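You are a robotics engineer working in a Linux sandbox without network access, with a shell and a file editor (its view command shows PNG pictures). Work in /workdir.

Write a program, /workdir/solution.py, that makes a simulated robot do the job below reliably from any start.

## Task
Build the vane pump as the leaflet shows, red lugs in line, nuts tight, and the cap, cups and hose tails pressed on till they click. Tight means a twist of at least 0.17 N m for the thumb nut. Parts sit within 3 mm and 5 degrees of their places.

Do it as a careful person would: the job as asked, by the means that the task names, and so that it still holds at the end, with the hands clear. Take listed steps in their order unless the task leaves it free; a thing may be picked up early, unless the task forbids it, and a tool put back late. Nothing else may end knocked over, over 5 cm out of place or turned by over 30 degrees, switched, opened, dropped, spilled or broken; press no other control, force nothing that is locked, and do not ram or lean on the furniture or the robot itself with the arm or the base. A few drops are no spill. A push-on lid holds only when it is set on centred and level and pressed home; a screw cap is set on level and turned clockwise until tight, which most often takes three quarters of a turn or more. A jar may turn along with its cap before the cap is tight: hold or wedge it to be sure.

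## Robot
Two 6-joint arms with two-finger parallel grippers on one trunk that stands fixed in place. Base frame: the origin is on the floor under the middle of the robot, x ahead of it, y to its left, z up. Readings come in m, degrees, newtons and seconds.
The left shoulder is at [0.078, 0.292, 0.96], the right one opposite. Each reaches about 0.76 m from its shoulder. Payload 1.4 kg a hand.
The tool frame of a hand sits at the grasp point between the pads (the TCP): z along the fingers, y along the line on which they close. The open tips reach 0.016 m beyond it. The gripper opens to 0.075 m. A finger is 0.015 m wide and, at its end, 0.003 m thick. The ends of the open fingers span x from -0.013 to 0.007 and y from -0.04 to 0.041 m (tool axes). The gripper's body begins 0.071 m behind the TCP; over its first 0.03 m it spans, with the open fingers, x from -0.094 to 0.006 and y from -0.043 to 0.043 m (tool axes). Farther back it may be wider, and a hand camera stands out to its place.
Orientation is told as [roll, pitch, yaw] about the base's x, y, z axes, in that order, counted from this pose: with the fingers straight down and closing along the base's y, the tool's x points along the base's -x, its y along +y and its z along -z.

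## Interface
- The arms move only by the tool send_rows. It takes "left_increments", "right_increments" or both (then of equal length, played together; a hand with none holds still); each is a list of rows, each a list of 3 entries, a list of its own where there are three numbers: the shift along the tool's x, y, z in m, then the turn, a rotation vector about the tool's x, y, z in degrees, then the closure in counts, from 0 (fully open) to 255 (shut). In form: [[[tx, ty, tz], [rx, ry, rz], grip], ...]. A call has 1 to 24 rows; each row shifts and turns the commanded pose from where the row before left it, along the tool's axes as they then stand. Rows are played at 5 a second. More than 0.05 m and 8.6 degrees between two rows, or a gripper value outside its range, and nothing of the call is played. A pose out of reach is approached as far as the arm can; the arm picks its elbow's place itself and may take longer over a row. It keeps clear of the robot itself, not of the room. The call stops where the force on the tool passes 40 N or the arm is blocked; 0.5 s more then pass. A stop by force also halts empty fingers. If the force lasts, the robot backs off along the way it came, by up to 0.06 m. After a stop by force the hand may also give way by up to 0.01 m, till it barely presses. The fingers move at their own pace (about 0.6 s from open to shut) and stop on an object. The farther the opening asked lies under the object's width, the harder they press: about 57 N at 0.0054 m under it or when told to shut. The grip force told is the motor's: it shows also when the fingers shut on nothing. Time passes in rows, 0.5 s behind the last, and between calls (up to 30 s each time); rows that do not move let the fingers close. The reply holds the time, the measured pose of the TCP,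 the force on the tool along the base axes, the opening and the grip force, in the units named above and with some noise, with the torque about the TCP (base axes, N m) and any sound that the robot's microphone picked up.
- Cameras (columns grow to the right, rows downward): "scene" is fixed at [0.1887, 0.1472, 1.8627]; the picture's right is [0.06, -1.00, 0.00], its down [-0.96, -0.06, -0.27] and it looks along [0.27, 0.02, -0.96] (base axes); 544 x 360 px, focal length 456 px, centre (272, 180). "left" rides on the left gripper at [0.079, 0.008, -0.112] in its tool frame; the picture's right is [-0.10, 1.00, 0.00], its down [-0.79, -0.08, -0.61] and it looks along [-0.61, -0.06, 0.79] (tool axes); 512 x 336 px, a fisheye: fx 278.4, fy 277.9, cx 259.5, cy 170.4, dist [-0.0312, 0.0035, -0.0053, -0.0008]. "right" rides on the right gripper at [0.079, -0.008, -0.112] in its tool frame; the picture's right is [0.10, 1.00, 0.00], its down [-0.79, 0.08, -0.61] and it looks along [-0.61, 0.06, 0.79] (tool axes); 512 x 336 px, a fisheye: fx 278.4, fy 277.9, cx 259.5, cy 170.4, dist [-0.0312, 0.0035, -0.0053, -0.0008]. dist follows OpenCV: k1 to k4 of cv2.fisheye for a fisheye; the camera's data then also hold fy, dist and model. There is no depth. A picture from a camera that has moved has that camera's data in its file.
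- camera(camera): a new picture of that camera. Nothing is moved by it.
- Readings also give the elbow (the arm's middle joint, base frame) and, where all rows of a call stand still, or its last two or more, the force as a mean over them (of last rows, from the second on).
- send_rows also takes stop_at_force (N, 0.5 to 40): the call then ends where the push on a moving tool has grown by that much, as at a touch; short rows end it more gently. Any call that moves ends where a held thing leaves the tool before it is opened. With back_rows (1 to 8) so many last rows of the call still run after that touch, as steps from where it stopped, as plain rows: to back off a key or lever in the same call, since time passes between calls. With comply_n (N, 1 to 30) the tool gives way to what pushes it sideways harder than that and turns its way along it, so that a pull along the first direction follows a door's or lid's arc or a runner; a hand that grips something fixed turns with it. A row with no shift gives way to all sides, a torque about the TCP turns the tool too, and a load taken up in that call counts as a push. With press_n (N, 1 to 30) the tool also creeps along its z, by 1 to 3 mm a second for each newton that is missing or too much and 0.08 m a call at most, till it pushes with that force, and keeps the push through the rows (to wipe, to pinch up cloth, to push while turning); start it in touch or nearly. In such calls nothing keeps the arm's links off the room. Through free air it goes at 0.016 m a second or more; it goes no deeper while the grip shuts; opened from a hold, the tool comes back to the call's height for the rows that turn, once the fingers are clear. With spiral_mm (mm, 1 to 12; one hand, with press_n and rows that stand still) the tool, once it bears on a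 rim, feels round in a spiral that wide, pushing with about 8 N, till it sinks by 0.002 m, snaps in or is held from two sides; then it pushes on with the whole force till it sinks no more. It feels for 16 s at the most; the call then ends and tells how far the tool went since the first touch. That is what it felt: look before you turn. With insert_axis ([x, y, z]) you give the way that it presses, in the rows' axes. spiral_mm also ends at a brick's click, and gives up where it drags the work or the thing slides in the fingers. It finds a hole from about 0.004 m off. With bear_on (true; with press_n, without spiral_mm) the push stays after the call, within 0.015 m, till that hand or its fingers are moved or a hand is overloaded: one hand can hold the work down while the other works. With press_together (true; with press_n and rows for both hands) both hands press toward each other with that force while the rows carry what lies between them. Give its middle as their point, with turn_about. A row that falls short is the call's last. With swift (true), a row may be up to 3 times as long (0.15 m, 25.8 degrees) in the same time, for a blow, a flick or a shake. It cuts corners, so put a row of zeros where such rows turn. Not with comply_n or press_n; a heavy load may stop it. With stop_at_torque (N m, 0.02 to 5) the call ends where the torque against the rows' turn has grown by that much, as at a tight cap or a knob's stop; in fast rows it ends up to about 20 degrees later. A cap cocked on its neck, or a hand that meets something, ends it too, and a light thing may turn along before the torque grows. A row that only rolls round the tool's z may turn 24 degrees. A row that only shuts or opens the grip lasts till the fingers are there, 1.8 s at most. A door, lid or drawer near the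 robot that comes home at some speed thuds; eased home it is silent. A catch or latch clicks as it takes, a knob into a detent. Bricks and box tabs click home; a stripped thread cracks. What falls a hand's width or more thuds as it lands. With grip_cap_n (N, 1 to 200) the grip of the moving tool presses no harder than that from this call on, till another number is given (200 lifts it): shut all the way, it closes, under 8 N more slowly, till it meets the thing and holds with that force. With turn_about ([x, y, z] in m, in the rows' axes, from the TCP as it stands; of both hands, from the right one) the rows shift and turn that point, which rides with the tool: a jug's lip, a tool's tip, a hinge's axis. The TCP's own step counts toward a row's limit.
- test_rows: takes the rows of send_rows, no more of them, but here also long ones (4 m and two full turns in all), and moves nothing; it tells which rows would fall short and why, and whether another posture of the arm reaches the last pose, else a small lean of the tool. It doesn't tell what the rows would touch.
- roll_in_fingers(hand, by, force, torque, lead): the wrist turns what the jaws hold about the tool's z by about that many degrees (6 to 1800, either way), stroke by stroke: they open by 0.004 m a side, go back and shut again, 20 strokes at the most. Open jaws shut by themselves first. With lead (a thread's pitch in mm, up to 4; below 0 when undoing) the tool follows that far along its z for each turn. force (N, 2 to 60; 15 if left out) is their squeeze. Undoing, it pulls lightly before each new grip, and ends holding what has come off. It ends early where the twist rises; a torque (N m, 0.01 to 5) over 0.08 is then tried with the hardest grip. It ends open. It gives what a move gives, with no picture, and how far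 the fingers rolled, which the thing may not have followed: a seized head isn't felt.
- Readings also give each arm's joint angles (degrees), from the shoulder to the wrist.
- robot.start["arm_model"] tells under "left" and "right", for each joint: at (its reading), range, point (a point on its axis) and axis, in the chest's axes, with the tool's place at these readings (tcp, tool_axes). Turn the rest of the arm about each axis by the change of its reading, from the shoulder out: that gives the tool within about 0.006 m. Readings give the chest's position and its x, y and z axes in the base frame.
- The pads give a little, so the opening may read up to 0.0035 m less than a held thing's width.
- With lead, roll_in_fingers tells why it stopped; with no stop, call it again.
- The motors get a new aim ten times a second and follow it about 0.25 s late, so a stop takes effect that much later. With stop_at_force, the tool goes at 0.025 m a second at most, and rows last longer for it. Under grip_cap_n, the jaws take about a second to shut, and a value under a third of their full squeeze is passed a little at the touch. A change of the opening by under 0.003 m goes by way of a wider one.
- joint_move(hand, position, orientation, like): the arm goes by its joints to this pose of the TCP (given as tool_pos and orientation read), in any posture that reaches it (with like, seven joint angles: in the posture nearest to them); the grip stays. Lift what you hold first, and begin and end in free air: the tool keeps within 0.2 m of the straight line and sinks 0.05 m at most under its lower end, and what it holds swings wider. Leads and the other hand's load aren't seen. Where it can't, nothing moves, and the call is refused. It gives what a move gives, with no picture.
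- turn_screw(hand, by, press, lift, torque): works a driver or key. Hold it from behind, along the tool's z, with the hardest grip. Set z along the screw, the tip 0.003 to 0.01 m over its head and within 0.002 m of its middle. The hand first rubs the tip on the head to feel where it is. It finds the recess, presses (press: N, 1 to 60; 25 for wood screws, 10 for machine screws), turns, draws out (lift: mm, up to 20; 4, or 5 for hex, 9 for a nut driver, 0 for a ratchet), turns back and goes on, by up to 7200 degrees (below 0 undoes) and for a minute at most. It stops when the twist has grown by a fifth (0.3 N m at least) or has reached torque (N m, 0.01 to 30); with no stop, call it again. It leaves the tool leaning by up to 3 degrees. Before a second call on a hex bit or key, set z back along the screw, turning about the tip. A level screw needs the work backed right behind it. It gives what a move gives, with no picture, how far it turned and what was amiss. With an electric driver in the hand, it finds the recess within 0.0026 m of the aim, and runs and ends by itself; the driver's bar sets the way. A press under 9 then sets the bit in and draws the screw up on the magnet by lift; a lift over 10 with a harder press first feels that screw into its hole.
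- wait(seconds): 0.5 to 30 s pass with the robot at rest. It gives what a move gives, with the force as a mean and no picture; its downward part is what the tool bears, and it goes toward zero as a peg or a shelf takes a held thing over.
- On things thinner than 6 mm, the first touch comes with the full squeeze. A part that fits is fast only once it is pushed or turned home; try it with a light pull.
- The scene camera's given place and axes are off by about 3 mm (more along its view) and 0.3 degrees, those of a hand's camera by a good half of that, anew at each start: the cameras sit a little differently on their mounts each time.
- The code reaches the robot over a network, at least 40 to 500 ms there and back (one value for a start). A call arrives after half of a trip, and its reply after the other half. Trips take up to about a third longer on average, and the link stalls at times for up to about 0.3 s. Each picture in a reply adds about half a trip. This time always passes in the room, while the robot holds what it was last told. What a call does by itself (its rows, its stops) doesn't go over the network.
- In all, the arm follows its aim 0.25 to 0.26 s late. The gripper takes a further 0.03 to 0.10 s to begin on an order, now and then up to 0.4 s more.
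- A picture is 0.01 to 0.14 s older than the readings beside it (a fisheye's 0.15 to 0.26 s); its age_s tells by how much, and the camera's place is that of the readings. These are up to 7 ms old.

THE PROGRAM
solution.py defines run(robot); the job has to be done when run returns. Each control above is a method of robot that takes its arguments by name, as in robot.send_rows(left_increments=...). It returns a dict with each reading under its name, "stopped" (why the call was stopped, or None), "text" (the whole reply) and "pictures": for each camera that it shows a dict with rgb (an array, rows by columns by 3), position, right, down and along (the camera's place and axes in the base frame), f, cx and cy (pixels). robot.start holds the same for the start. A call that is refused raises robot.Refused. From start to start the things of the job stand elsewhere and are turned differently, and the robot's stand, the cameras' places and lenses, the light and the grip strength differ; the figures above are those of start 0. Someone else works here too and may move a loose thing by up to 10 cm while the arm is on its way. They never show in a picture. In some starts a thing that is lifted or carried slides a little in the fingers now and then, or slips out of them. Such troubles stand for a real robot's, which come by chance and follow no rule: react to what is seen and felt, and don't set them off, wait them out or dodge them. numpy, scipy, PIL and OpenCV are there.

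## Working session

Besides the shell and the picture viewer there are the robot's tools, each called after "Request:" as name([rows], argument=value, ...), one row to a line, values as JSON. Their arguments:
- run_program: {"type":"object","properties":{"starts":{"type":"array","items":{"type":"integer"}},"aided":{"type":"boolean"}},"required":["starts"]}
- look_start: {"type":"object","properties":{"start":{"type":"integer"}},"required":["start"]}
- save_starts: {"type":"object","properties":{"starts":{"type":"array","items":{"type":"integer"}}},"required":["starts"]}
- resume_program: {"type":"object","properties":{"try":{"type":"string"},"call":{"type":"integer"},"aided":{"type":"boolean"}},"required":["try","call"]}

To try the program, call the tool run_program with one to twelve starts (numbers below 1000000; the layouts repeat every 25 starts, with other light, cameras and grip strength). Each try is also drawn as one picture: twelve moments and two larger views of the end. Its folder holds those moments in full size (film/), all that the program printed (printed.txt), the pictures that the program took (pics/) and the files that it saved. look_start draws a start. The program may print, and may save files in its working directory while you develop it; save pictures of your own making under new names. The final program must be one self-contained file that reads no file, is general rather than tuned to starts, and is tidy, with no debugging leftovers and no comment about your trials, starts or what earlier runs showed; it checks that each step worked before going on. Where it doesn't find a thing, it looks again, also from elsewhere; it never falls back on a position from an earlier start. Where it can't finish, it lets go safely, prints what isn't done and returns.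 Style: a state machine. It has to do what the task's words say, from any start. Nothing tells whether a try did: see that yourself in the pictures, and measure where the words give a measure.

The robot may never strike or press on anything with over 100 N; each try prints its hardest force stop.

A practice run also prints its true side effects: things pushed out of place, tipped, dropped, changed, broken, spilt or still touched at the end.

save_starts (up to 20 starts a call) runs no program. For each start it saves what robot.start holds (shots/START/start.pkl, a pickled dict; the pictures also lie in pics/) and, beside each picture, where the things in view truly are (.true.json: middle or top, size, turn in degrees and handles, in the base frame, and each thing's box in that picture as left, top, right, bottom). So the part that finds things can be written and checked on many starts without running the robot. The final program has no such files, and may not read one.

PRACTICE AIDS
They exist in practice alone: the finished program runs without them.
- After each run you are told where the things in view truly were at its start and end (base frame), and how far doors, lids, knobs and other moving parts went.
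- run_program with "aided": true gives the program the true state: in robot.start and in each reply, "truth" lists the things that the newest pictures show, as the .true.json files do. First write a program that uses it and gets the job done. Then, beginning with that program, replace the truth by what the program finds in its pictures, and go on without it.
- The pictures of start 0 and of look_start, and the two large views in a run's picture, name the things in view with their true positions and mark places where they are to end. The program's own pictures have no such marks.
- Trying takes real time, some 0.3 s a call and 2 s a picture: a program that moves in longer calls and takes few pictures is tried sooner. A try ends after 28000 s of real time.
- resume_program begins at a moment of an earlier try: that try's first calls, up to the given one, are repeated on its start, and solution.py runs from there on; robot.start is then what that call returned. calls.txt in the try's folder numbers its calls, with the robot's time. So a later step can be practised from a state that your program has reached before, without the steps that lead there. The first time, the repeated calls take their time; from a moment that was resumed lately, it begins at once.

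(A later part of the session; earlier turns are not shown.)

```bash
cd /workdir && cat src/50_plan.py src/40_cal.py src/45_find.py
```

```text
# ---------------------------------------------------------------- room for the hand

class Relief:
    """Heights over the bench on a millimetre grid, widened sideways by each of four margins."""

    MARGINS, CORNER, SIZE = (1, 3, 7, 14), np.array([0.0, -0.8, TABLE]), (1050, 1700)

    def __init__(self, solids, clutter):
        self.layers = np.zeros((len(self.MARGINS), *self.SIZE), np.uint8)
        pieces = [(carry(T, piece) - self.CORNER) / MM for shape, T in solids for piece in shape.pieces()]
        for piece in sorted(pieces, key=lambda piece: piece[:, 2].max()):
            hull = cv2.convexHull(np.round(piece[:, [1, 0]] * 8).astype(np.int32))
            top = int(np.clip(round(piece[:, 2].max()), 0, 255))
            for layer, margin in zip(self.layers, self.MARGINS):
                cv2.fillConvexPoly(layer, hull, top, shift=3)
                cv2.polylines(layer, [hull], True, top, 2 * margin, shift=3)
        onto = np.c_[np.eye(2) * CELL, (BENCH[0, 0] - self.CORNER)[1::-1]] / MM
        for layer, margin in zip(self.layers, self.MARGINS):
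            wide = cv2.dilate(clutter, np.ones((2 * round(margin * MM / CELL) + 1,) * 2))
            np.maximum(layer, cv2.warpAffine(wide, onto, self.SIZE[::-1], borderMode=cv2.BORDER_REPLICATE), out=layer)

    def depths(self, poses, points):
        """For each margin and pose, how many mm the deepest of these points lies under the relief."""
        R, offset = np.float32(poses[:, :3, :3]), np.float32((poses[:, :3, 3:] - self.CORNER[:, None]) / MM)
        x, y, z = np.moveaxis(R @ np.float32(points.T / MM) + offset, 1, 0)
        cells = (np.clip(x + 0.5, 0, self.SIZE[0] - 1).astype(np.int32) * self.SIZE[1]
                 + np.clip(y + 0.5, 0, self.SIZE[1] - 1).astype(np.int32))
        return np.array([(layer.ravel()[cells] - z).max(1) for layer in self.layers])


def box_points(xs, ys, zs, spacing):
    axes = [np.linspace(a, b, math.ceil((b - a) / spacing) + 1) for a, b in (xs, ys, zs)]
    grid = np.stack(np.meshgrid(*axes), -1).reshape(-1, 3)
    return grid[((grid == grid.min(0)) | (grid == grid.max(0))).any(1)]


@functools.lru_cache(maxsize=None)
def hand_points(side, opening):
    """Points on the outside of the hand, in the tool's frame."""
    finger = [(x, y, 14.05 - 0.367 * x) for x in (-6.4, -2, 3, 7.5) for y in (0, 3)]
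    for z in (*range(10, -30, -5), *range(-32, -70, -8)):
        back, thickness = -6.4 + 0.675 * (z - 16.4), np.interp(z, [-62, -50, -12, 12], [26, 23.5, 7.7, 3])
        finger += list(box_points((back, 8), (0, thickness), (z, z), 6 if z > -30 else 9))
    parts = [finger_points(finger, sign, opening) for sign in (1, -1)]
    parts += [box_points((-94, 8), (-46, 46), (-112, -68), 13), box_points((-86, 0), (-42, 42), (-205, -125), 21),
              box_points((63, 95), (-17, 17), (-132, -98), 12) + [0, 8 * SIGN[side], 0],
              box_points((16, 56), (-15, 15), (-130, -112), 15)]
    return np.concatenate(parts) * MM


def tool_costs(arm, relief, tools, openings, most_lift=0.0, lift_cost=0.0, rise=40):
    """How awkward each of these tool poses is, and by how many mm it must be raised to be clear."""
    costs, lifts = np.full(len(tools), np.inf), np.zeros(len(tools))
    level = np.flatnonzero((np.abs(tools[:, 2, 1]) < 0.2) & (tools[:, 2, 2] < -0.4))
    q, above = arm.rough_joints(tools[level]), tools[level]
    above[:, 2, 3] += rise * MM
    high = arm.rough_joints(above)
    room, bend = np.minimum(joint_room(q), joint_room(high)), np.minimum(q, high)[:, 2] - LOWEST[2]
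    lean = np.degrees(np.arctan2(-tools[level, 2, 0], -tools[level, 2, 2]))
    across = np.maximum(-SIGN[arm.side] * tools[level, 1, 3] - 0.05, 0) / 0.1
    strain = (((lean - 15) / 30) ** 2 + ((q[:, 4] - 90) / 45) ** 2 + (q[:, 5] / 110) ** 2 + across ** 2
              + np.maximum(1 - room / 15, 0) ** 2 * 2 + np.maximum(1 - bend / 35, 0) ** 2 * 2)
    openings = np.broadcast_to(openings, len(tools))[level]
    for opening in np.unique(openings):
        chosen = (openings == opening) & (room > 0)
        needs = np.maximum(relief.depths(tools[level[chosen]], hand_points(arm.side, opening)) + 1, 0)
        options = np.where(needs <= most_lift, needs * lift_cost + [[5], [2], [0.6], [0]], np.inf)
        costs[level[chosen]] = strain[chosen] + options.min(0)
        lifts[level[chosen]] = np.take_along_axis(needs, options.argmin(0)[None], 0)[0]
    return costs, lifts


# ---------------------------------------------------------------- what is where

PLATFORM = Shape().prism(rectangle(0, 165, -800, 800), 0, 140), pose(UP * TABLE)


class Bench:
    """The pump as far as it is built, the loose parts, and all else on the bench."""

    def __init__(self, calibration, pictures):
        self.calibration, self.fitted, self.things, self.stands = calibration, [], [], []
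        self.pump_shape, overview = base_shape(), Overview(pictures, self.pump_solids())
        self.find_stands(overview)
        self.bare = overview.bare | covered(self.solids(), 10)
        self.top = ~widened(~widened(self.bare, 60), 57)
        self.find_things(overview, self.top)
        self.bare = (self.bare | covered(self.solids(), 25)) & self.top
        self.clutter = self.clutter_heights()

    def clutter_heights(self):
        """Whatever hides the wood may rise as a leaflet leans, or as a wall where no wood lies before it."""
        hidden = cv2.morphologyEx(np.uint8(~self.bare), cv2.MORPH_OPEN, np.ones((5, 5))) > 0
        rows = np.arange(len(hidden))[:, None]
        last_wood = np.maximum.accumulate(np.where(hidden, -1, rows))
        heights = np.where(hidden & (last_wood >= 0), 20 + 1.43 * (rows - last_wood) * CELL / MM, 0)
        return np.uint8(np.minimum(np.where(hidden.mean(0) > 0.95, 255, heights), 255))

    @property
    def pump(self):
        return self.calibration.pump

    def pump_solids(self, pump=None):
        pump = self.pump if pump is None else pump
        return [(BASE, pump)] + [(seat.kind.shape, pump @ seat.place) for seat in self.fitted]

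    def solids(self, but=None):
        return (self.pump_solids() + [(stand.shape, T) for stand, T in self.stands]
                + [thing.solid for thing in self.things if thing is not but])

    def relief(self, but=None):
        return Relief(self.solids(but) + [PLATFORM], self.clutter)

    def fit(self, seat):
        self.fitted.append(seat)
        self.pump_shape.add(seat.kind.shape, seat.place)

    def find_stands(self, overview):
        self.stands = [(stand, T) for stand in (HOLDER, RACK) if (T := overview.stand(stand)) is not None]

    def find_things(self, overview, where):
        kinds, self.things = [seat.kind for seat in SEATS[len(self.fitted):]], []
        self.things = overview.things(kinds, self.stands, self.solids(), where & ~covered([(BASE, self.pump)], 2), self.pump[:3, 3])

    def renew(self, pictures):
        """Finds all loose things anew, away from what else has lain on the bench from the start."""
        overview = Overview(pictures, self.pump_solids())
        self.find_stands(overview)
        self.find_things(overview, self.top & (self.clutter == 0))

    def spots(self, kind):
        """Free places at which a part can be set down."""
        free = self.bare & ~covered(self.solids(), 0)
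        room = cv2.distanceTransform(np.pad(np.uint8(free), 1), cv2.DIST_L2, 3)[1:-1, 1:-1] * CELL - kind.radius
        score = np.minimum(room, 0.06) - 0.05 * np.linalg.norm(BENCH[..., :2] - [0.38, 0], axis=-1)
        spots = []
        while len(spots) < 8 and (score := np.where(room > 0.03, score, -1)).max() > -1:
            spots.append(np.float64(BENCH[np.unravel_index(score.argmax(), score.shape)]))
            room[np.linalg.norm(BENCH - spots[-1], axis=-1) < 0.08] = 0
        return spots


# ---------------------------------------------------------------- choosing grasps

def opening_for(width, gap):
    return np.minimum(np.round(width + 2 * gap), 75)


class Holds:
    """For each grasp of a part at pose T, the cost of the best of its like poses, that pose and the hand's lift."""

    def __init__(self, arm, relief, kind, T, grasps, openings, *limits, turning=False):
        like = T @ kind.symmetries
        found = tool_costs(arm, relief, (like[:, None] @ grasps).reshape(-1, 4, 4), np.tile(openings, len(like)), *limits)
        costs, lifts = (values.reshape(len(like), -1) for values in found)
        if turning:
            costs = np.max([np.roll(costs, steps, 0) for steps in range(5)], 0)
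        best, each = costs.argmin(0), np.arange(len(grasps))
        self.costs, self.poses, self.lifts = costs[best, each], like[best], lifts[best, each]


class Pick:
    """How to take a part: the arm, the tool's pose, the width gripped and the opening before."""

    def __init__(self, thing, arm, tool, width, opening):
        self.thing, self.arm, self.tool, self.width, self.opening = thing, arm, tool, width, opening

    def follow(self, T):
        """The part has been seen at this pose."""
        self.tool, self.thing.pose = T @ inverse(self.thing.pose) @ self.tool, T


Goal = collections.namedtuple("Goal", "pose lift is_seat")


class Route:
    """The easiest way of a part to its seat, if need be by setting it down and taking it anew."""

    EASY, REGRASP = 8.0, 4.0

    def __init__(self, arms, bench, seat):
        self.arms, self.bench, self.seat, self.kind, self.relief = arms, bench, seat, seat.kind, bench.relief()
        self.direct = np.array([self.at_seat(arm, self.kind.grasps, self.kind.widths).costs for arm in arms])

    def at_seat(self, arm, grasps, widths):
        return Holds(arm, self.relief, self.kind, self.bench.pump @ self.seat.place, grasps, opening_for(widths, 2.5),
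                     self.seat.drop, 0.1, self.seat.mouths[0] + 20, turning=self.seat.hold == "thread")

    def at_rest(self, arm, relief, T, gap):
        most_lift = 4.0 if T[2, 2] ** 2 > 0.5 else 7.5
        return Holds(arm, relief, self.kind, T, self.kind.grasps, opening_for(self.kind.widths, gap), most_lift, 0.5, 30)

    def stops(self):
        """Poses in which the part can be set down, the costs from there on, and with them those of each grasp."""
        poses = [pose(spot, turn("z", yaw)) @ rest for spot in self.bench.spots(self.kind) for rest in self.kind.rests
                 for yaw in range(0, self.kind.period or (1 if rest[2, 2] ** 2 > 0.5 else 360), 45)]
        costs = np.array([[self.at_rest(arm, self.relief, T, 9).costs for arm in self.arms] for T in poses])
        costs, onward = costs.reshape(-1, *self.direct.shape), self.direct
        for _ in range(3):
            values = (costs + onward).min((1, 2)) + self.REGRASP
            onward = np.minimum(self.direct, (costs + values[:, None, None]).min(0, initial=np.inf))
        return poses, values, onward

    def start(self):
        """The best pick, or None."""
        picks = []
        for thing in (thing for thing in self.bench.things if thing.kind is self.kind):
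            relief = self.bench.relief(thing)
            picks += [(thing, k, gap, self.at_rest(arm, relief, thing.pose, gap), extra)
                      for k, arm in enumerate(self.arms) for gap, extra in ((9, 0), (4, 1.5))]
        if not picks:
            return None
        totals = np.array([holds.costs + extra + self.direct[k] for _, k, _, holds, extra in picks])
        if totals.min() > self.EASY:
            totals = np.array([holds.costs + extra + self.stops[2][k] for _, k, _, holds, extra in picks])
        best, g = np.unravel_index(totals.argmin(), totals.shape)
        thing, k, gap, holds, _ = picks[best]
        self.note = (totals.min(), holds.costs[g], self.direct[k][g], holds.lifts[g])  # dbg
        if np.isinf(totals.min()):
            return None
        tool, width = shifted(holds.poses[g] @ self.kind.grasps[g], UP * holds.lifts[g] * MM), self.kind.widths[g]
        return Pick(thing, self.arms[k], tool, width, opening_for(width, gap))

    def destination(self, arm, grasp, width, to_seat=True):
        """The goal for a part that is held like this, or None."""
        grasps, widths = grasp[None], np.array([width])
        options = [(self.at_seat(arm, grasps, widths), 0.0 if to_seat else 99.0)]
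        if options[0][0].costs[0] > self.EASY or not to_seat:
            options += [(Holds(arm, self.relief, self.kind, T, grasps, opening_for(widths, 4), 1.5), value)
                        for T, value in zip(*self.stops[:2])]
        totals = [holds.costs[0] + min(value, 80 if k else 99) for k, (holds, value) in enumerate(options)]
        holds = options[np.argmin(totals)][0]
        self.note = np.min(totals), totals[0]  # dbg
        return None if np.isinf(min(totals)) else Goal(holds.poses[0], holds.lifts[0], holds is options[0][0])


# ---------------------------------------------------------------- learning where the hands truly are

class Calibration:
    """Finds the pump's place and both arms' misreadings from the hand cameras' views of the pump."""

    SIZES = np.r_[FLAW_SIZES, 0.1, 0.1, 0.1, 0.3, 0.3, 0.4]
    EACH = len(SIZES)

    def __init__(self, arms, pump):
        self.arms, self.views = arms, []
        self.prior = np.r_[np.tile(np.r_[USUAL_FLAWS, np.zeros(6)], 2), pump[:2, 3] / MM, heading(pump[:, 0])]
        self.firmness = np.diag(np.r_[self.SIZES, self.SIZES, 50, 50, 10] ** -2.0)
        self.values, self.covariance = self.prior.copy(), np.linalg.inv(self.firmness)

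    def pump_of(self, values):
        return pose([values[-3] * MM, values[-2] * MM, TABLE], turn("z", values[-1]))

    @property
    def pump(self):
        return self.pump_of(self.values)

    def share_of(self, arm, values):
        """An arm's flaws and its camera's place."""
        own = values[self.EACH * self.arms.index(arm):][:self.EACH]
        return own[:-6], twisted(arm.first_mount, own[-6:], arm.first_mount[:3, 3])

    def seen_pump(self, arm, q, values):
        """The pump's pose in the camera's axes."""
        flaws, mount = self.share_of(arm, values)
        return inverse(flawed_pose(arm.side, q, flaws) @ mount) @ self.pump_of(values)

    def linearised(self, arm, reading):
        q, first = joint_angles(arm.side, reading), self.EACH * self.arms.index(arm)
        here, rates = self.seen_pump(arm, q, self.values), np.zeros((6, len(self.values)))
        for i in [*range(first, first + self.EACH), -3, -2, -1]:
            moved = self.seen_pump(arm, q, self.values + 0.01 * np.eye(len(self.values))[i])
            rates[:, i] = twist_between(here, moved, np.zeros(3)) / 0.01
        return here, rates

    def doubt(self, picture):
        """Covariance of the pump's pose about the camera, as this picture will show it."""
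        rates, axes = self.linearised(picture.arm, picture.reading)[1], np.kron(np.eye(2), picture.eye[:3, :3])
        return axes @ rates @ self.covariance @ rates.T @ axes.T + spread([0.25] * 3, [1.0] * 3)

    def add(self, picture, fit):
        axes = np.kron(np.eye(2), picture.eye[:3, :3])
        noise = axes.T @ np.linalg.inv(fit.information) @ axes * 4 + spread([0.07] * 3, [0.3] * 3)
        self.views.append({"arm": picture.arm, "reading": picture.reading, "weight": np.linalg.inv(noise),
                           "seen": inverse(picture.eye) @ fit.pose, "at": self.values + 99})
        for _ in range(3):
            self.solve()
        for arm in self.arms:
            arm.errors, arm.mount = self.share_of(arm, self.values)

    def learn(self, picture, shape, blockers=()):
        """Fits the pump's shape to a picture and takes that in; None where it is not seen well."""
        picture.arm.place(picture)
        if share_shown(picture, shape, self.pump) < 0.3:
            return None
        fit = locate(picture, shape, self.pump, self.doubt(picture), blockers)
        if fit.support < 0.6:
            return None
        self.add(picture, fit)
        return fit

    def solve(self):
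        firmness, pull = self.firmness.copy(), self.firmness @ (self.prior - self.values)
        for view in self.views:
            if np.abs(view["at"] - self.values).max() > 2:
                here, view["rates"] = self.linearised(view["arm"], view["reading"])
                view["at"], view["miss"] = self.values, twist_between(here, view["seen"], np.zeros(3))
                view.setdefault("fresh", True)
            miss = view["miss"] - view["rates"] @ (self.values - view["at"])
            trust = 1.0 if view["fresh"] else 1 / (1 + miss @ view["weight"] @ miss / 25)
            view["fresh"] = False
            firmness += trust * view["rates"].T @ view["weight"] @ view["rates"]
            pull += trust * view["rates"].T @ view["weight"] @ miss
        self.covariance = np.linalg.inv(firmness)
        self.values = self.values + self.covariance @ pull


def locate(picture, shape, expected, doubt, blockers=()):
    """The best fit of a large shape whose pose about the camera is in doubt by this covariance."""
    eye = picture.eye[:3, 3]
    loose = math.sqrt(np.diag(doubt)[:3].max()) + math.sqrt(np.diag(doubt)[3:].max()) / 4
    starts = [(1.0, expected)]
    if loose > 0.8:
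        turns = (0,) if loose < 1.5 else (-5, -2.5, 0, 2.5, 5)
        starts = [found for a in turns for found in best_shifts(
            picture, shape, turned_about(expected, turn("z", a), expected[:3, 3]), min(50, int(15 * loose)), blockers,
            blur=1.5)]
    starts = sorted(starts, key=lambda found: -found[0])[:3]
    fits = [Fit(picture, shape, expected, doubt * 4, eye, start, blockers, 6) for _, start in starts]
    return Fit(picture, shape, expected, doubt * 16, eye, max(fits, key=lambda fit: fit.support).pose, blockers)


# ---------------------------------------------------------------- finding the pump

CELL = 2.5 * MM
BENCH = np.float32(np.mgrid[0.14:0.92:CELL, -0.66:0.74:CELL, TABLE:1].transpose(1, 2, 3, 0)[:, :, 0])


def cells_around(reach):
    """The offsets, in mm, of the bench's cells up to so many mm from one of them."""
    count = math.ceil(reach * MM / CELL)
    return np.moveaxis(np.mgrid[-count:count + 1, -count:count + 1], 0, -1) * CELL / MM


def on_bench(picture, image, z=TABLE):
    """An image laid on the bench's grid, and where the picture shows that grid."""
    pixels = picture.project(BENCH + UP * (z - TABLE))
    return read(image, pixels), picture.shows(pixels)


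def learn_wood(arm, pictures):
    """Takes the bench's colour in this arm's camera as the measure of all other colours."""
    within_reach = np.linalg.norm(BENCH[..., :2] - [0.5, 0], axis=-1) < 0.4
    own = [picture for picture in pictures if picture.arm is arm]
    colours = np.concatenate([rgb[shown & within_reach] for rgb, shown in (on_bench(p, p.rgb) for p in own)])
    arm.wood = arm.wood + own[0].hues_of(np.median(colours, 0))
    for picture in own:
        arm.place(picture)


def pump_guesses(pictures):
    """Poses at which the pump's blue base may lie, the likeliest first."""
    blue, seen = np.zeros(BENCH.shape[:2], np.float32), np.ones(BENCH.shape[:2], np.float32)
    for picture in pictures:
        colours, shown = on_bench(picture, picture.rgb, TABLE + DECK * MM)
        blue += shown * (np.abs(picture.hues_of(colours) - [0.76, 0, -0.2]) < [0.15, 0.1, 0.6]).all(-1)
        seen += shown
    guesses = []
    for yaw in range(-90, 90, 10):
        local = np.abs(cells_around(160) @ turn("z", yaw)[:2, :2])
        deck = (local < [62, 115]).all(-1) * 2.0 - (local < [85, 138]).all(-1)
        score = cv2.filter2D(blue / seen, -1, deck)
        guesses.append((score.max(), yaw, BENCH[np.unravel_index(score.argmax(), score.shape)]))
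    return [pose(middle, turn("z", yaw + half)) for _, yaw, middle in sorted(guesses, key=lambda g: -g[0])[:3]
            for half in (0, 180)]


def share_shown(picture, shape, T):
    return picture.shows(picture.project(carry(T, shape.samples(UP)[0]))).mean()


def find_pump(arms, pictures):
    """A calibration from all these pictures, or None where they do not show the pump."""
    shape, tried = BASE, []
    for rank, guess in itertools.product(range(3), pump_guesses(pictures)):
        picture = sorted(pictures, key=lambda p: -share_shown(p, shape, guess) ** 2 / math.dist(p.eye[:3, 3], guess[:3, 3]))[rank]
        tried.append((locate(picture, shape, guess, spread([3] * 3, [15] * 3)), picture))
        if tried[-1][0].support > 0.72:
            break
    fit, first = max(tried, key=lambda entry: entry[0].support)
    if fit.support < 0.55:
        return None
    calibration = Calibration(arms, fit.pose)
    calibration.add(first, fit)
    near = [p for p in pictures if p is not first and math.dist(p.eye[:3, 3], fit.pose[:3, 3]) < 0.48]
    near.sort(key=lambda p: math.dist(p.eye[:3, 3], fit.pose[:3, 3]) / max(share_shown(p, shape, fit.pose), 0.01))
    for _ in range(2):
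        near = [picture for picture in near if not calibration.learn(picture, shape)]
    return calibration
```

```bash
cd /workdir && cat src/47_things.py
```

```text
# ---------------------------------------------------------------- finding the parts

class Thing:
    """A loose part where it was seen last, and how well it was seen."""

    def __init__(self, kind, T, score=0.0):
        self.kind, self.pose, self.score = kind, T, score

    @property
    def middle(self):
        return carry(self.pose, self.kind.middle)

    @property
    def rest(self):
        """Which of its kind's ways to rest it is nearest to."""
        return int(np.argmax([rest[2, :3] @ self.pose[2, :3] for rest in self.kind.rests]))

    @property
    def solid(self):
        return self.kind.shape, self.pose

    def overlaps(self, other):
        return math.dist(self.middle[:2], other.middle[:2]) < 0.8 * (self.kind.radius + other.kind.radius) + 3 * MM

    def spread(self, slide, yaw):
        """Covariance of its pose as it rests, about its middle."""
        turns = self.kind.period or abs(self.pose[2, 2]) < 0.5
        return spread([0.3, 0.3, yaw if turns else 0.01], [slide, slide, min(slide, 1.5)])

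    def settled(self, T):
        """The same part, level, where this pose puts it."""
        yaw = math.degrees(to_rotvec(T[:3, :3] @ self.pose[:3, :3].T)[2])
        turned = turned_about(self.pose, turn("z", yaw), self.middle)
        return Thing(self.kind, shifted(turned, carry(T, self.kind.middle) - self.middle), self.score)


def paint_at(picture, pixels, paint):
    return float(paint_share(picture.hues_of(read(picture.rgb, pixels[None])), paint).mean()) if len(pixels) else 0.0


def paint_match(picture, thing, blockers=()):
    """How well the part's upper side shows its colours; None where it is mostly hidden."""
    matches, eye = [], picture.eye[:3, 3]
    for paint, skin in thing.kind.skins[thing.rest]:
        points = carry(thing.pose, skin)
        shown = picture.shows(picture.project(points)) & ~thing.kind.shape.hides(skin, carry(inverse(thing.pose), eye), -MM)
        for shape, T in blockers:
            shown &= ~shape.hides(carry(inverse(T), points), carry(inverse(T), eye))
        if shown.mean() > 0.3:
            matches.append(paint_at(picture, picture.project(points[shown]), paint))
        elif not matches:
            return None
    return matches[0] * (0.7 + 0.3 * matches[-1])


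def paint_beyond(picture, thing):
    """How much of what lies just outside the part's outline has its colour too."""
    hull = cv2.convexHull(np.float32(picture.project(carry(thing.pose, thing.kind.points))))[:, 0]
    ahead = np.roll(hull, -1, 0) - hull
    weights = np.cumsum(np.linalg.norm(ahead, axis=1))
    sides = np.searchsorted(weights, (np.arange(32) + 0.5) / 32 * weights[-1])
    pixels = hull[sides] + ahead[sides] / 2 + 3 * unit(ahead[sides])[:, ::-1] * [1, -1]
    return paint_at(picture, pixels[picture.shows(pixels)], thing.kind.paint)


def near(solids, point, reach=0.2):
    return [(shape, T) for shape, T in solids if math.dist(T[:2, 3], point[:2]) < reach]


def glimpse(picture, thing, slide, yaw, blockers=()):
    """Looks for a part within some mm and degrees of its expected pose: the part as seen and the fit."""
    shape, middle = thing.kind.shape, thing.middle
    reach = round(2 * slide * MM * picture.focal[0] / math.dist(picture.eye[:3, 3], middle))
    starts = [T for _, T in best_shifts(picture, shape, thing.pose, reach, blockers, 2)] if reach > 3 else [None]
    found = []
    for start in starts:
        fit = Fit(picture, shape, thing.pose, thing.spread(slide, yaw), middle, start, blockers)
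        seen = thing.settled(fit.pose)
        seen.score = fit.support * (paint_match(picture, seen, blockers) or 0.0) ** 0.5
        found.append((seen, fit))
    return max(found, key=lambda entry: entry[0].score - 0.02 * entry[1].surprise)


def height_seen(picture, seat, pump, blockers):
    """How many mm over its seat a part shows, and how clearly."""
    found, goal = [], pump @ seat.place
    for height in np.arange(0, seat.mouths[0] + 3, 2.5):
        thing = Thing(seat.kind, shifted(goal, UP * height * MM))
        fit = Fit(picture, seat.kind.shape, thing.pose, spread([0.7, 0.7, 1], [0.4, 0.4, 1]), thing.middle, None, blockers, 3)
        paint = paint_match(picture, Thing(seat.kind, fit.pose), blockers)
        found.append((fit.support * (0.5 if paint is None else paint ** 0.5), (fit.pose - goal)[2, 3] / MM))
    dbg("   heights", " ".join("%.1f:%.2f" % each[::-1] for each in found))
    return max(found)[::-1]


def peaks_of(score, apart, least, count):
    """The cells of a map's highest peaks."""
    size = 2 * round(apart * MM / CELL) + 1
    cells = np.argwhere((score >= cv2.dilate(score, np.ones((size, size)))) & (score > least))
    return [tuple(cell) for cell in cells[np.argsort(-score[tuple(cells.T)])][:count]]


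class Overview:
    """What several pictures together show at each of some heights over the bench."""

    HEIGHTS = np.array([8, 17, 27, 37])

    def __init__(self, pictures, tall=()):
        self.pictures = pictures
        self.paints = np.zeros((len(self.HEIGHTS), *BENCH.shape[:2], len(PAINTS)), np.float32)
        self.edges = np.zeros((*BENCH.shape[:2], 2), np.float32)
        self.weights = np.zeros(self.paints.shape[:3], np.float32)
        for picture in map(copy.copy, pictures):
            hues = picture.hues_of(cv2.GaussianBlur(picture.rgb, (0, 0), 0.7))
            shares = np.stack([paint_share(hues, paint) for paint in PAINTS], -1)
            for shape, T in tall:
                for piece in shape.pieces():
                    picture.hide(carry(T, piece), 1)
            for k, height in enumerate(self.HEIGHTS):
                points = BENCH + np.float32(UP * height * MM)
                pixels = cv2.resize(np.float32(picture.project(cv2.resize(points, None, fx=0.25, fy=0.25))), BENCH.shape[1::-1])
                weight = picture.shows(pixels) * np.float32(0.01 / ((points - picture.eye[:3, 3]) ** 2).sum(-1) ** 2)
                self.paints[k] += cv2.remap(shares, pixels, None, cv2.INTER_LINEAR) * weight[..., None]
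                self.weights[k] += weight
                if height == Stand.TOP:
                    self.edges += edge_field(read(picture.tones, pixels), 0.05) * cv2.erode(weight, None)[..., None]
        self.paints /= self.weights[..., None] + 1e-4
        self.edges /= self.weights[list(self.HEIGHTS).index(Stand.TOP), ..., None] + 1e-4
        self.bare = self.plane("wood", 0) > 0.55

    def views_of(self, point, count):
        """The nearest pictures that show this point."""
        showing = [picture for picture in self.pictures if picture.shows(picture.project(point))]
        return sorted(showing, key=lambda picture: math.dist(picture.eye[:3, 3], point))[:count]

    def plane(self, paint, height):
        return np.ascontiguousarray(self.paints[np.abs(self.HEIGHTS - height / MM).argmin(), ..., list(PAINTS).index(paint)])

    def stand(self, stand):
        """The pose of a wooden block, found by its upper edges and what it holds, or None."""
        points, runs, _, weights = (np.concatenate(column) for column in zip(*stand.shape.edges))
        top, guesses = np.abs(points[:, 2] - stand.TOP * MM) < 1e-6, []
        offsets = cells_around(np.linalg.norm(points, axis=1).max() / MM + 3)
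        wood = cv2.blur(self.plane("wood", stand.TOP * MM), (25, 25))
        held = [(self.plane(kind.paint, T[2, 3] + 0.7 * kind.height), T[:3, 3]) for kind, T in stand.sockets]
        for R in (turn("z", yaw) for yaw in range(0, 180, 4)):
            kernel = np.zeros(offsets.shape, np.float32)
            cells = np.round((points[top] @ R.T)[:, :2] / CELL).astype(int) + len(offsets) // 2
            angles = 2 * np.arctan2(*(runs[top] @ R.T).T[1::-1])
            np.add.at(kernel, tuple(cells.T), np.stack([np.cos(angles), -np.sin(angles)], 1) * weights[top, None])
            score = sum(cv2.filter2D(self.edges[..., k], -1, kernel[..., k]) for k in (0, 1)) / weights[top].sum()
            for plane, place in held:
                score += np.roll(plane, -np.round((R @ place)[:2] / CELL).astype(int), (0, 1)) / len(held) / 2
            guesses += [(score[cell] * wood[cell], pose(BENCH[cell], R)) for cell in peaks_of(score * wood, 20, 0.1, 2)]
        found = []
        for (_, T), half in itertools.product(sorted(guesses, key=lambda guess: -guess[0])[:5], (0, 180)):
            fits = [Fit(picture, stand.shape, T @ at(0, 0, 0, half), spread([0.3, 0.3, 3], [3, 3, 1.5]))
                    for picture in self.views_of(T[:3, 3], 3)]
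            found.append((np.mean([fit.support for fit in fits]), max(fits, key=lambda fit: fit.support * fit.seen).pose))
        support, T = max(found, key=lambda entry: entry[0], default=(0, None))
        return pose([*T[:2, 3], TABLE], turn("z", heading(T[:, 0]))) if support > 0.45 else None

    def guesses(self, kind, stands, where, count):
        """Where a part of this kind may rest, by its colour: for each place, the part in its different turns."""
        floor = np.zeros(BENCH.shape[:2])
        for stand, T in stands:
            floor[(np.abs(carry(inverse(T), BENCH)[..., :2]) < stand.half).all(-1)] = stand.TOP * MM
            yield from ([Thing(kind, T @ place, 0.08)] for each, place in stand.sockets
                        if each is kind and where[cell_of((T @ place)[:3, 3])])
        distance = np.linalg.norm(cells_around(kind.radius / MM + 20), axis=-1)
        for rest, ((_, skin), *_) in zip(kind.rests, kind.skins):
            skin = carry(rest, skin)
            radii = np.hypot(*skin[:, :2].T) / MM
            inside = (distance <= min(radii.max(), kind.radius / MM) + 0.5) & (distance >= radii.min() - 2)
            outside = np.abs(distance - radii.max() - 9) < 4
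            score = sum((floor == level) * cv2.filter2D(self.plane(kind.paint, skin[:, 2].mean() + level), -1,
                                                        inside / inside.sum() - outside / outside.sum())
                        for level in np.unique(floor)) * where
            period = kind.period or (1 if rest[2, 2] ** 2 > 0.5 else 180 if kind.flips else 360)
            for cell in peaks_of(score, kind.radius / MM + 4, max(0.08, 0.4 * score.max()), count):
                yield [Thing(kind, pose(BENCH[cell] + UP * floor[cell], turn("z", yaw)) @ rest, 0.03 * rest[2, 2] ** 3)
                       for yaw in range(0, period, 12)]

    def judged(self, turns, blockers):
        """The best of these guesses at one part, refined and scored in the nearest pictures."""
        blockers, best = near(blockers, turns[0].middle), Thing(turns[0].kind, turns[0].pose)
        views = list(itertools.islice((picture for picture in self.views_of(best.middle, 8)
                                       if share_shown(picture, *best.solid) > 0.7
                                       and paint_match(picture, best, blockers) is not None), 3))
        if len(turns) > 1:
            turns.sort(key=lambda thing: -sum(best_shifts(picture, *thing.solid, 4)[0][0] * (paint_match(picture, thing) or 0)
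                                              for picture in views[:2]))
        for guess in turns[:2] if views else ():
            seen = [glimpse(picture, guess, 3, 6, blockers)[0] for picture in views]
            scores = [each.score * (1 - paint_beyond(picture, each)) for picture, each in zip(views, seen)]
            thing = seen[int(np.argmax(scores))]
            thing.score = float(np.mean(scores)) + guess.score
            best = max(best, thing, key=lambda each: each.score)
        return best

    def things(self, kinds, stands, solids, where, around):
        """Looks in these cells for one part of each kind listed, the large ones first, preferring those around a point."""
        found = []
        for kind in sorted(set(kinds), key=lambda kind: (-kind.radius, kind.name)):
            guesses = self.guesses(kind, stands, where & ~covered([thing.solid for thing in found], 2), 2 * kinds.count(kind) + 4)
            own, judged = [], [self.judged(turns, solids) for turns in guesses]
            for thing in judged:
                thing.score -= max(math.dist(thing.middle, around) - 0.38, 0)
            for thing in sorted(judged, key=lambda thing: -thing.score):
                if thing.score > 0.3 and not any(thing.overlaps(other) for other in own):
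                    own.append(thing)
            found += own[:kinds.count(kind)]
            self.spare = getattr(self, "spare", []) + own[kinds.count(kind):]  # dbg
        return found


def cell_of(point):
    return tuple(np.clip(np.round((point - BENCH[0, 0])[:2] / CELL).astype(int), 0, np.array(BENCH.shape[:2]) - 1))


def widened(cells, margin):
    return cv2.distanceTransform(np.uint8(~cells), cv2.DIST_L2, 3) <= margin * MM / CELL


def covered(solids, margin):
    """The bench's cells within some mm of these solids."""
    cells = np.zeros(BENCH.shape[:2], np.uint8)
    for shape, T in solids:
        for piece in shape.pieces():
            corners = (carry(T, piece) - BENCH[0, 0])[:, 1::-1] / CELL
            cv2.fillConvexPoly(cells, cv2.convexHull(np.round(corners * 8).astype(np.int32)), 1, shift=3)
    return widened(cells > 0, margin)
```

```bash
cd /workdir && ls runs | tail -12; grep -v "^# \|shot\|heights" runs/041_start3/log.txt | cut -c1-190 | sed -n 1,150p
```

```text
035_start21
036_start21
037_start21
038_start21
039_start21
040_start21
041_start13
041_start21
041_start3
041_start8
042_start3
043_start3
pump [451.3 -54.3  -0. ] 20 things
## 0 dowel pin right [0.4 0.  0.3 0. ] [-18.  40. 100.  31.  90.  -5.] at [ 431.7 -422.9  754.1] rest 0
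   hover 0.59 0.65/61 [ 0.  -0.4  0.  -0.5] miss [ 1.2 -1.6 -0.9]
     settle [ 0.4  0.2 -0.7]
     settle [-0.3 -1.4  0.3]
   at 0.61/61 [-0.   0.1 -0.4 -0.2]
   closed 6.6 41.4 [ 0.1 -0.5  0.8]
   held ['0.90/13', '0.89/13', '0.28/23', '0.24/28'] [-0.1 -1.3  0.  -0.6  0.1 -0.3]
   goal lift 0.0 True [0.6 0.6]
   held ['0.68/13', '0.50/19', '0.47/19', '0.37/23'] [-0.   0.1  0.   0.   0.   0. ]
   pump 0.77/605 [ 0.1 -0.   0.  -0.1 -0.5  0.5]
   way ['0.6@0', '1.0@45', '1.0@-45'] [34. 62. 41. 68. 91.  3.]
   try (0, 0) [-3.   0.6 -1.8] [ 0.7 -0.2 -6.5] [ -0.3  -1.  -12.8  -0.1   0.1  -0. ]
   release h 0.5
   pump 0.78/562 [ 0.   0.1  0.1 -0.3  0.   0.1]
   check h -0.8 score 0.62 fast None TRUTH [-1.1 -0.7  0.6] foot 40 tilt 0 yaw -106.0
## 1 dowel pin right [0.8 0.2 0.6 0. ] [ 40.  33. 112.  19. 102.  37.] at [363.  -63.4 753.4] rest 0
   hover 0.50 0.53/61 [ 0.  -0.   0.6 -0.6] miss [ 0.4 -0.4 -1.3]
     settle [ 0.5 -0.1  0.2]
     settle [0.6 0.4 0.9]
   at 0.77/55 [-0.  -0.6  0.1  1.1]
   closed 6.6 43.5 [2.  0.5 0.4]
   held ['0.72/22', '0.52/29', '0.58/31', '0.56/32'] [-0.2  1.1  0.1  0.1  0.2 -0.2]
   goal lift 0.0 True [0.6 0.6]
   held ['0.29/19', '0.18/28', '0.13/31', '0.18/37'] [-0.2 -0.8  0.1 -0.5  0.2 -0.3]
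   pump 0.81/687 [ 0.   0.2 -0.  -0.5 -0.3  0.1]
   way ['0.5@45', '0.8@90', '1.1@135'] [27. 38. 87. 34. 89. -4.]
   try (0, 0) [-2.8  0.2 -0.3] [ 2.3  0.7 -4.1] [  0.3  -1.1 -10.   -0.    0.3  -0.5]
   sink [-0.7 -1.4 -0.3  0.4 -0.  -0.3] h 0.6 [ 2.1 -0.3  3.9]
   release h 0.6
   pump 0.81/658 [-0.   0.1  0.  -0.4  0.3  0.7]
   check h -1.0 score 0.51 fast None TRUTH [-1.1 -0.8  0.6] foot 40 tilt 0 yaw 78.0
## 2 slotted rotor right [1.9 0.9 1.  0. ] [23. 58. 68. 24. 86. -9.] at [571.  -72.  754.6] rest 0
   hover 0.64 0.80/209 [-0.2 -1.1 -0.1 -0.7] miss [ 1.5 -0.5  4.6]
     settle [0.  0.9 1.7]
     settle [ 0.6 -1.2 -0.3]
   at 0.77/236 [-0.1 -0.   0.3  0. ]
   closed 57.7 51.0 [ 0.5 -1.  -0.1]
   held ['0.79/187', '0.79/187', '0.11/195', '0.09/195'] [ 0.  -0.4  0.1 -0.3  0.2  0.1]
   goal lift 0.0 True [1. 1.]
   held ['0.82/187', '0.81/187', '0.12/190', '0.12/200'] [ 0.1  0.1 -0.   0.1  0.  -0.1]
   pump 0.80/385 [ 0.3 -0.1  0.  -0.2  0.4  1.1]
   way ['0.6@0', '0.8@-45', '1.0@-90'] [ 29.  29.  91.  36.  75. -29.]
   try (0, 0) [ 4.7  0.1 -0.7] [-1.1  1.1 -7.6] [ 2.5  0.2 -9.8 -0.7  0.1  0.1]
   sink [ 2.6  1.2 26.7 -0.3  0.2  0.2] h 27.8 [-0.5 -0.9 -3.7]
   sink [ 1.8  1.4  8.   0.2  0.4 -0.1] h 9.1 [-0.8 -0.2 -4.4]
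   sink [ 1.8  0.3 -1.2 -0.1  0.6 -0.1] h -0.1 [-6.2 -2.7  0.8]
   release h -0.1
   pump 0.81/407 [ 0.1  0.1 -0.  -0.3 -0.2  0.5]
   check h 0.0 score 0.56 fast None TRUTH [-0.8 -0.7  0.8] foot 52 tilt 0 yaw -90.0
## 3 cylinder ring left [1.9 0.2 1.7 0. ] [ 14.  43.  94.  25.  79. -36.] at [464.6 158.8 754.4] rest 0
   hover 0.77 0.88/326 [-0.1 -0.2 -3.1  0.2] miss [-1.2 -0.3 -0.2]
     settle [ 1.4 -0.1  1.5]
     settle [1.2 0.4 1.1]
   at 0.86/288 [ 0.  -0.  -0.3  0.6]
   closed 17.9 50.8 [0.1 1.9 0.6]
   held ['0.91/272', '0.91/272', '0.43/276', '0.13/280'] [-0.1 -0.4 -1.   0.4  0.5 -0.2]
   goal lift 15.4 True [1.6 1.6]
   held ['0.88/272', '0.88/272', '0.13/276', '0.14/280'] [-0.   0.  -0.   0.1  0.1 -0.1]
   pump 0.72/352 [-0.3 -0.2 -0.1 -0.1  0.5 -0.8]
   way ['0.3@-21', '1.0@99', '2.0@-141'] [39. 50. 54. 55. 94.  9.]
   try (0, 0) [ 0.5 -1.4 -0.6] [-3.5  1.4 -4.4] [ -0.9   0.8 -11.7  -0.4   0.1  -0. ]
   sink [-0.1 -0.5 11.  -0.6  0.6 -0.2] h 12.1 [-4.5  2.8 -3.9]
   release h 12.1
   pump 0.70/518 [-0.  -0.1 -0.  -0.2  0.4  0.4]
   check h -0.2 score 0.76 fast None TRUTH [-3.3  0.3  0.8] foot 52 tilt 0 yaw -90.0
## 4 carbon vane left [5.1 0.9 4.2 0. ] [ 17.   5. 156. -12.  91.   1.] at [320.2 226.4 762.4] rest 0
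   hover 0.71 0.77/58 [-1.3  1.3  0.4  0.7] miss [-0.   0.8 -1.1]
     settle [-0.2  0.8 -0.9]
     settle [-0.4 -0.5  0.1]
   at 0.82/56 [-0.2 -0.6 -0.3  0.9]
   closed 4.3 31.6 [ 1.9 -0.8 -0. ]
   held ['0.95/32', '0.59/40', '0.65/42', '0.53/53'] [ 0.3 -0.4 -0.2 -1.1  0.1 -0.4]
   goal lift 16.1 True [4.3 4.3]
   held ['0.74/32', '0.57/38', '0.50/40', '0.43/44'] [ 0.1 -0.1 -0.1 -0.   0.   0.1]
   pump 0.67/708 [-0.1 -0.2 -0.2 -0.2  0.7 -1. ]
   way ['2.9@-10', '3.9@100'] [ 45.  51.  56.  49. 112.  42.]
   try (0, 0) [-2.1  0.6  0.9] [ 2.7  0.2 -5. ] [  2.    2.8 -11.4  -0.9   0.    0.9]
   sink [ 2.1  0.8 15.5  0.1  0.2 -0.2] h 15.1 [-3.4  5.8  4. ]
   release h 15.1
   pump 0.68/753 [-0.2 -0.3 -0.1  0.6  1.8 -0.1]
   check h 18.5 score 0.40 fast None TRUTH [ 1.4 -0.7  1.3] foot 52 tilt 0 yaw -1.0
## 5 carbon vane left [4.8 0.6 4.1 0. ] [ 24.  10. 146.   3.  94.   8.] at [310.3 196.1 762.3] rest 0
   hover 0.66 0.72/58 [-1.3  2.   0.2  0.6] miss [2.6 0.1 0.7]
     settle [-0.6  0.2 -0.6]
     settle [-0.1  0.6 -1.1]
   at 0.81/57 [-0.1 -0.2  0.2  0.3]
   closed 4.3 30.8 [ 0.2  0.2 -1.3]
   held ['0.95/25', '0.55/35', '0.56/35', '0.57/37'] [ 0.2 -1.  -0.3 -0.9  0.  -0.3]
   goal lift 16.4 True [4. 4.]
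   held ['0.59/25', '0.48/29', '0.41/33', '0.39/37'] [-0.1 -0.2  0.2 -0.1  0.   0. ]
   pump 0.71/628 [-0.6  0.3 -0.4 -1.1 -0.2 -1.2]
   way ['99.6@75', '100.5@-175'] [ 41.  52.  53.  60.  77. -47.]
   try (0, 0) [-2.  -2.5 -5.1] [ 1.1 -0.9 -7.6] [ -2.5  -3.1 -12.4   0.4   0.1  -0.9]
   sink [-2.7 -2.7 17.7 -0.1  0.   0. ] h 19.2 [ 4.  -3.4  6.2]
   release h 19.2
   pump 0.71/626 [-0.6  0.3 -0.1 -0.   1.  -0.2]
   check h 0.6 score 0.59 fast None TRUTH [-1.8  1.5  1.3] foot 52 tilt 0 yaw -90.0
## 6 carbon vane right [5.3 2.7 2.5 0. ] [  60.   64.   51.   70.   70. -104.] at [288.9 136.9 762.8] rest 0
   hover 0.67 0.72/58 [-0.1  0.7 -1.9  0.2] miss [0.7 1.2 1.7]
     settle [ 0.1 -1.2 -4.4]
     settle [-0.3  1.   0.6]
     settle [-0.8 -0.3  1.9]
   at 0.72/57 [-0.3  0.7 -0.1 -0. ]
   closed 4.3 31.7 [-1.2 -0.7  0.4]
   held ['0.89/23', '0.62/31', '0.62/33', '0.59/35'] [-0.1 -1.7  0.6 -1.1  0.1 -0.8]
   goal lift 13.7 True [3.5 3.5]
   held ['0.48/23', '0.37/27', '0.38/31', '0.33/35'] [ 0.   0.3 -0.1  0.2 -0.   0.1]
   pump 0.77/1115 [-0.3  0.  -0.2  0.2  0.5 -0.2]
   way ['2.8@90', '3.5@-160'] [ 35.  34.  84.  47. 100.  32.]
   try (0, 0) [-1.6 -2.  -2.3] [ 2.9 -1.7 -2.2] [-0.3 -1.2 -1.7  0.3  0.1 -0.1]
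   try (-2, 0) [-4.4 -1.1 -1.7] [ 3.5 -1.3 -2.4] [-0.1 -0.5 -4.   0.2 -0.  -0. ]
   sink [-0.4 -0.6 15.8  0.2  0.1 -0.2] h 17.3 [4.2 2.5 4.7]
   sink [-0.1 -0.6 15.6  0.1  0.1  0. ] h 17.1 [2.1 1.4 6.3]
   release h 17.1
   pump 0.77/1145 [-0.2 -0.2 -0.1  0.   0.7  0.2]
   check h -0.4 score 0.60 fast None TRUTH [-1.  -0.7  1.3] foot 52 tilt 0 yaw -179.0
## 7 carbon vane left [7.5 2.1 5.5 0. ] [ 32.  11. 144.   4.  96.  15.] at [299.7 166.2 762.3] rest 0
   hover 0.71 0.77/58 [-1.7  0.9 -1.7  0.8] miss [-0.  -0.8 -0. ]
     settle [-0.7  1.7 -0.7]
     settle [-0.3  0.9  2.7]
     settle [-0.3  1.   2.7]
   at 0.85/58 [-0.1 -0.2 -0.3  0.6]
   closed 4.3 31.0 [0.3 1.3 2.8]
   held ['0.92/35', '0.73/39', '0.55/49', '0.55/52'] [ 0.1 -1.8  0.1 -1.2  0.  -0.6]
   goal lift 0.0 False [8.5 inf]
   held ['0.99/35', '0.82/37', '0.67/44', '0.59/50'] [-0.  -0.1 -0.1 -0.  -0.  -0. ]
   down [-1.3 -0.6  1.4]
## 7 carbon vane left [4.5 0.3 4.2 0. ] [ 27.  23. 134.  -7.  82. -14.] at [378.6 129.4 754.5] rest 0
   hover 0.88 0.95/77 [-0.4  0.8 -0.7 -0.4] miss [-2.4 -0.2 -0.1]
     settle [ 0.2 -0.9  2.1]
     settle [-0.9 -0.6  1.2]
   at 0.92/77 [0.2 0.4 0.3 0.7]
   closed 4.3 31.3 [-1.9 -1.2  0.7]
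   held ['0.97/32', '0.68/38', '0.59/42', '0.53/47'] [ 0.3 -0.6 -0.6 -1.1  0.  -0.4]
   goal lift 15.2 True [4.2 4.2]
   held ['0.96/32', '0.74/36', '0.68/40', '0.61/44'] [ 0.  -0.1  0.  -0.1  0.   0. ]
   pump 0.66/447 [-0.1  0.5 -0.2 -1.9 -0.4 -0.8]
   way ['2.8@6', '4.0@-104'] [ 42.  51.  55.  51.  70. -44.]
   try (0, 0) [-0.9  0.4 -6.7] [ 0.5  0.7 -8. ] [  0.3  -1.6 -11.6  -0.4  -0.2  -1.1]
   sink [ 0.5 -1.6 15.4 -0.  -0.4 -0.3] h 16.9 [0.  0.  4.7]
   sink [ 0.6 -1.5 15.3  0.2 -0.5 -0.2] h 16.8 [-3.5  3.7  3.7]
   release h 16.8
   pump 0.65/431 [-0.1  0.6 -0.2 -1.4 -0.1  0. ]
   check h 5.2 score 0.23 fast None TRUTH [-0.8  0.1  1.3] foot 52 tilt 0 yaw -88.0
## 8 end plate left [0.9 0.1 0.8 0. ] [ -6.  38. 105.  16.  85. -19.] at [488.1 339.6 749.3] rest 0
   hover 0.71 0.80/323 [ 0.1  1.8 -3.1  0.5] miss [2.6 0.2 5.3]
     settle [ 0.1 -0.9  3.5]
     settle [-0.2 -0.   0.8]
     settle [-1.2 -0.   2.1]
```

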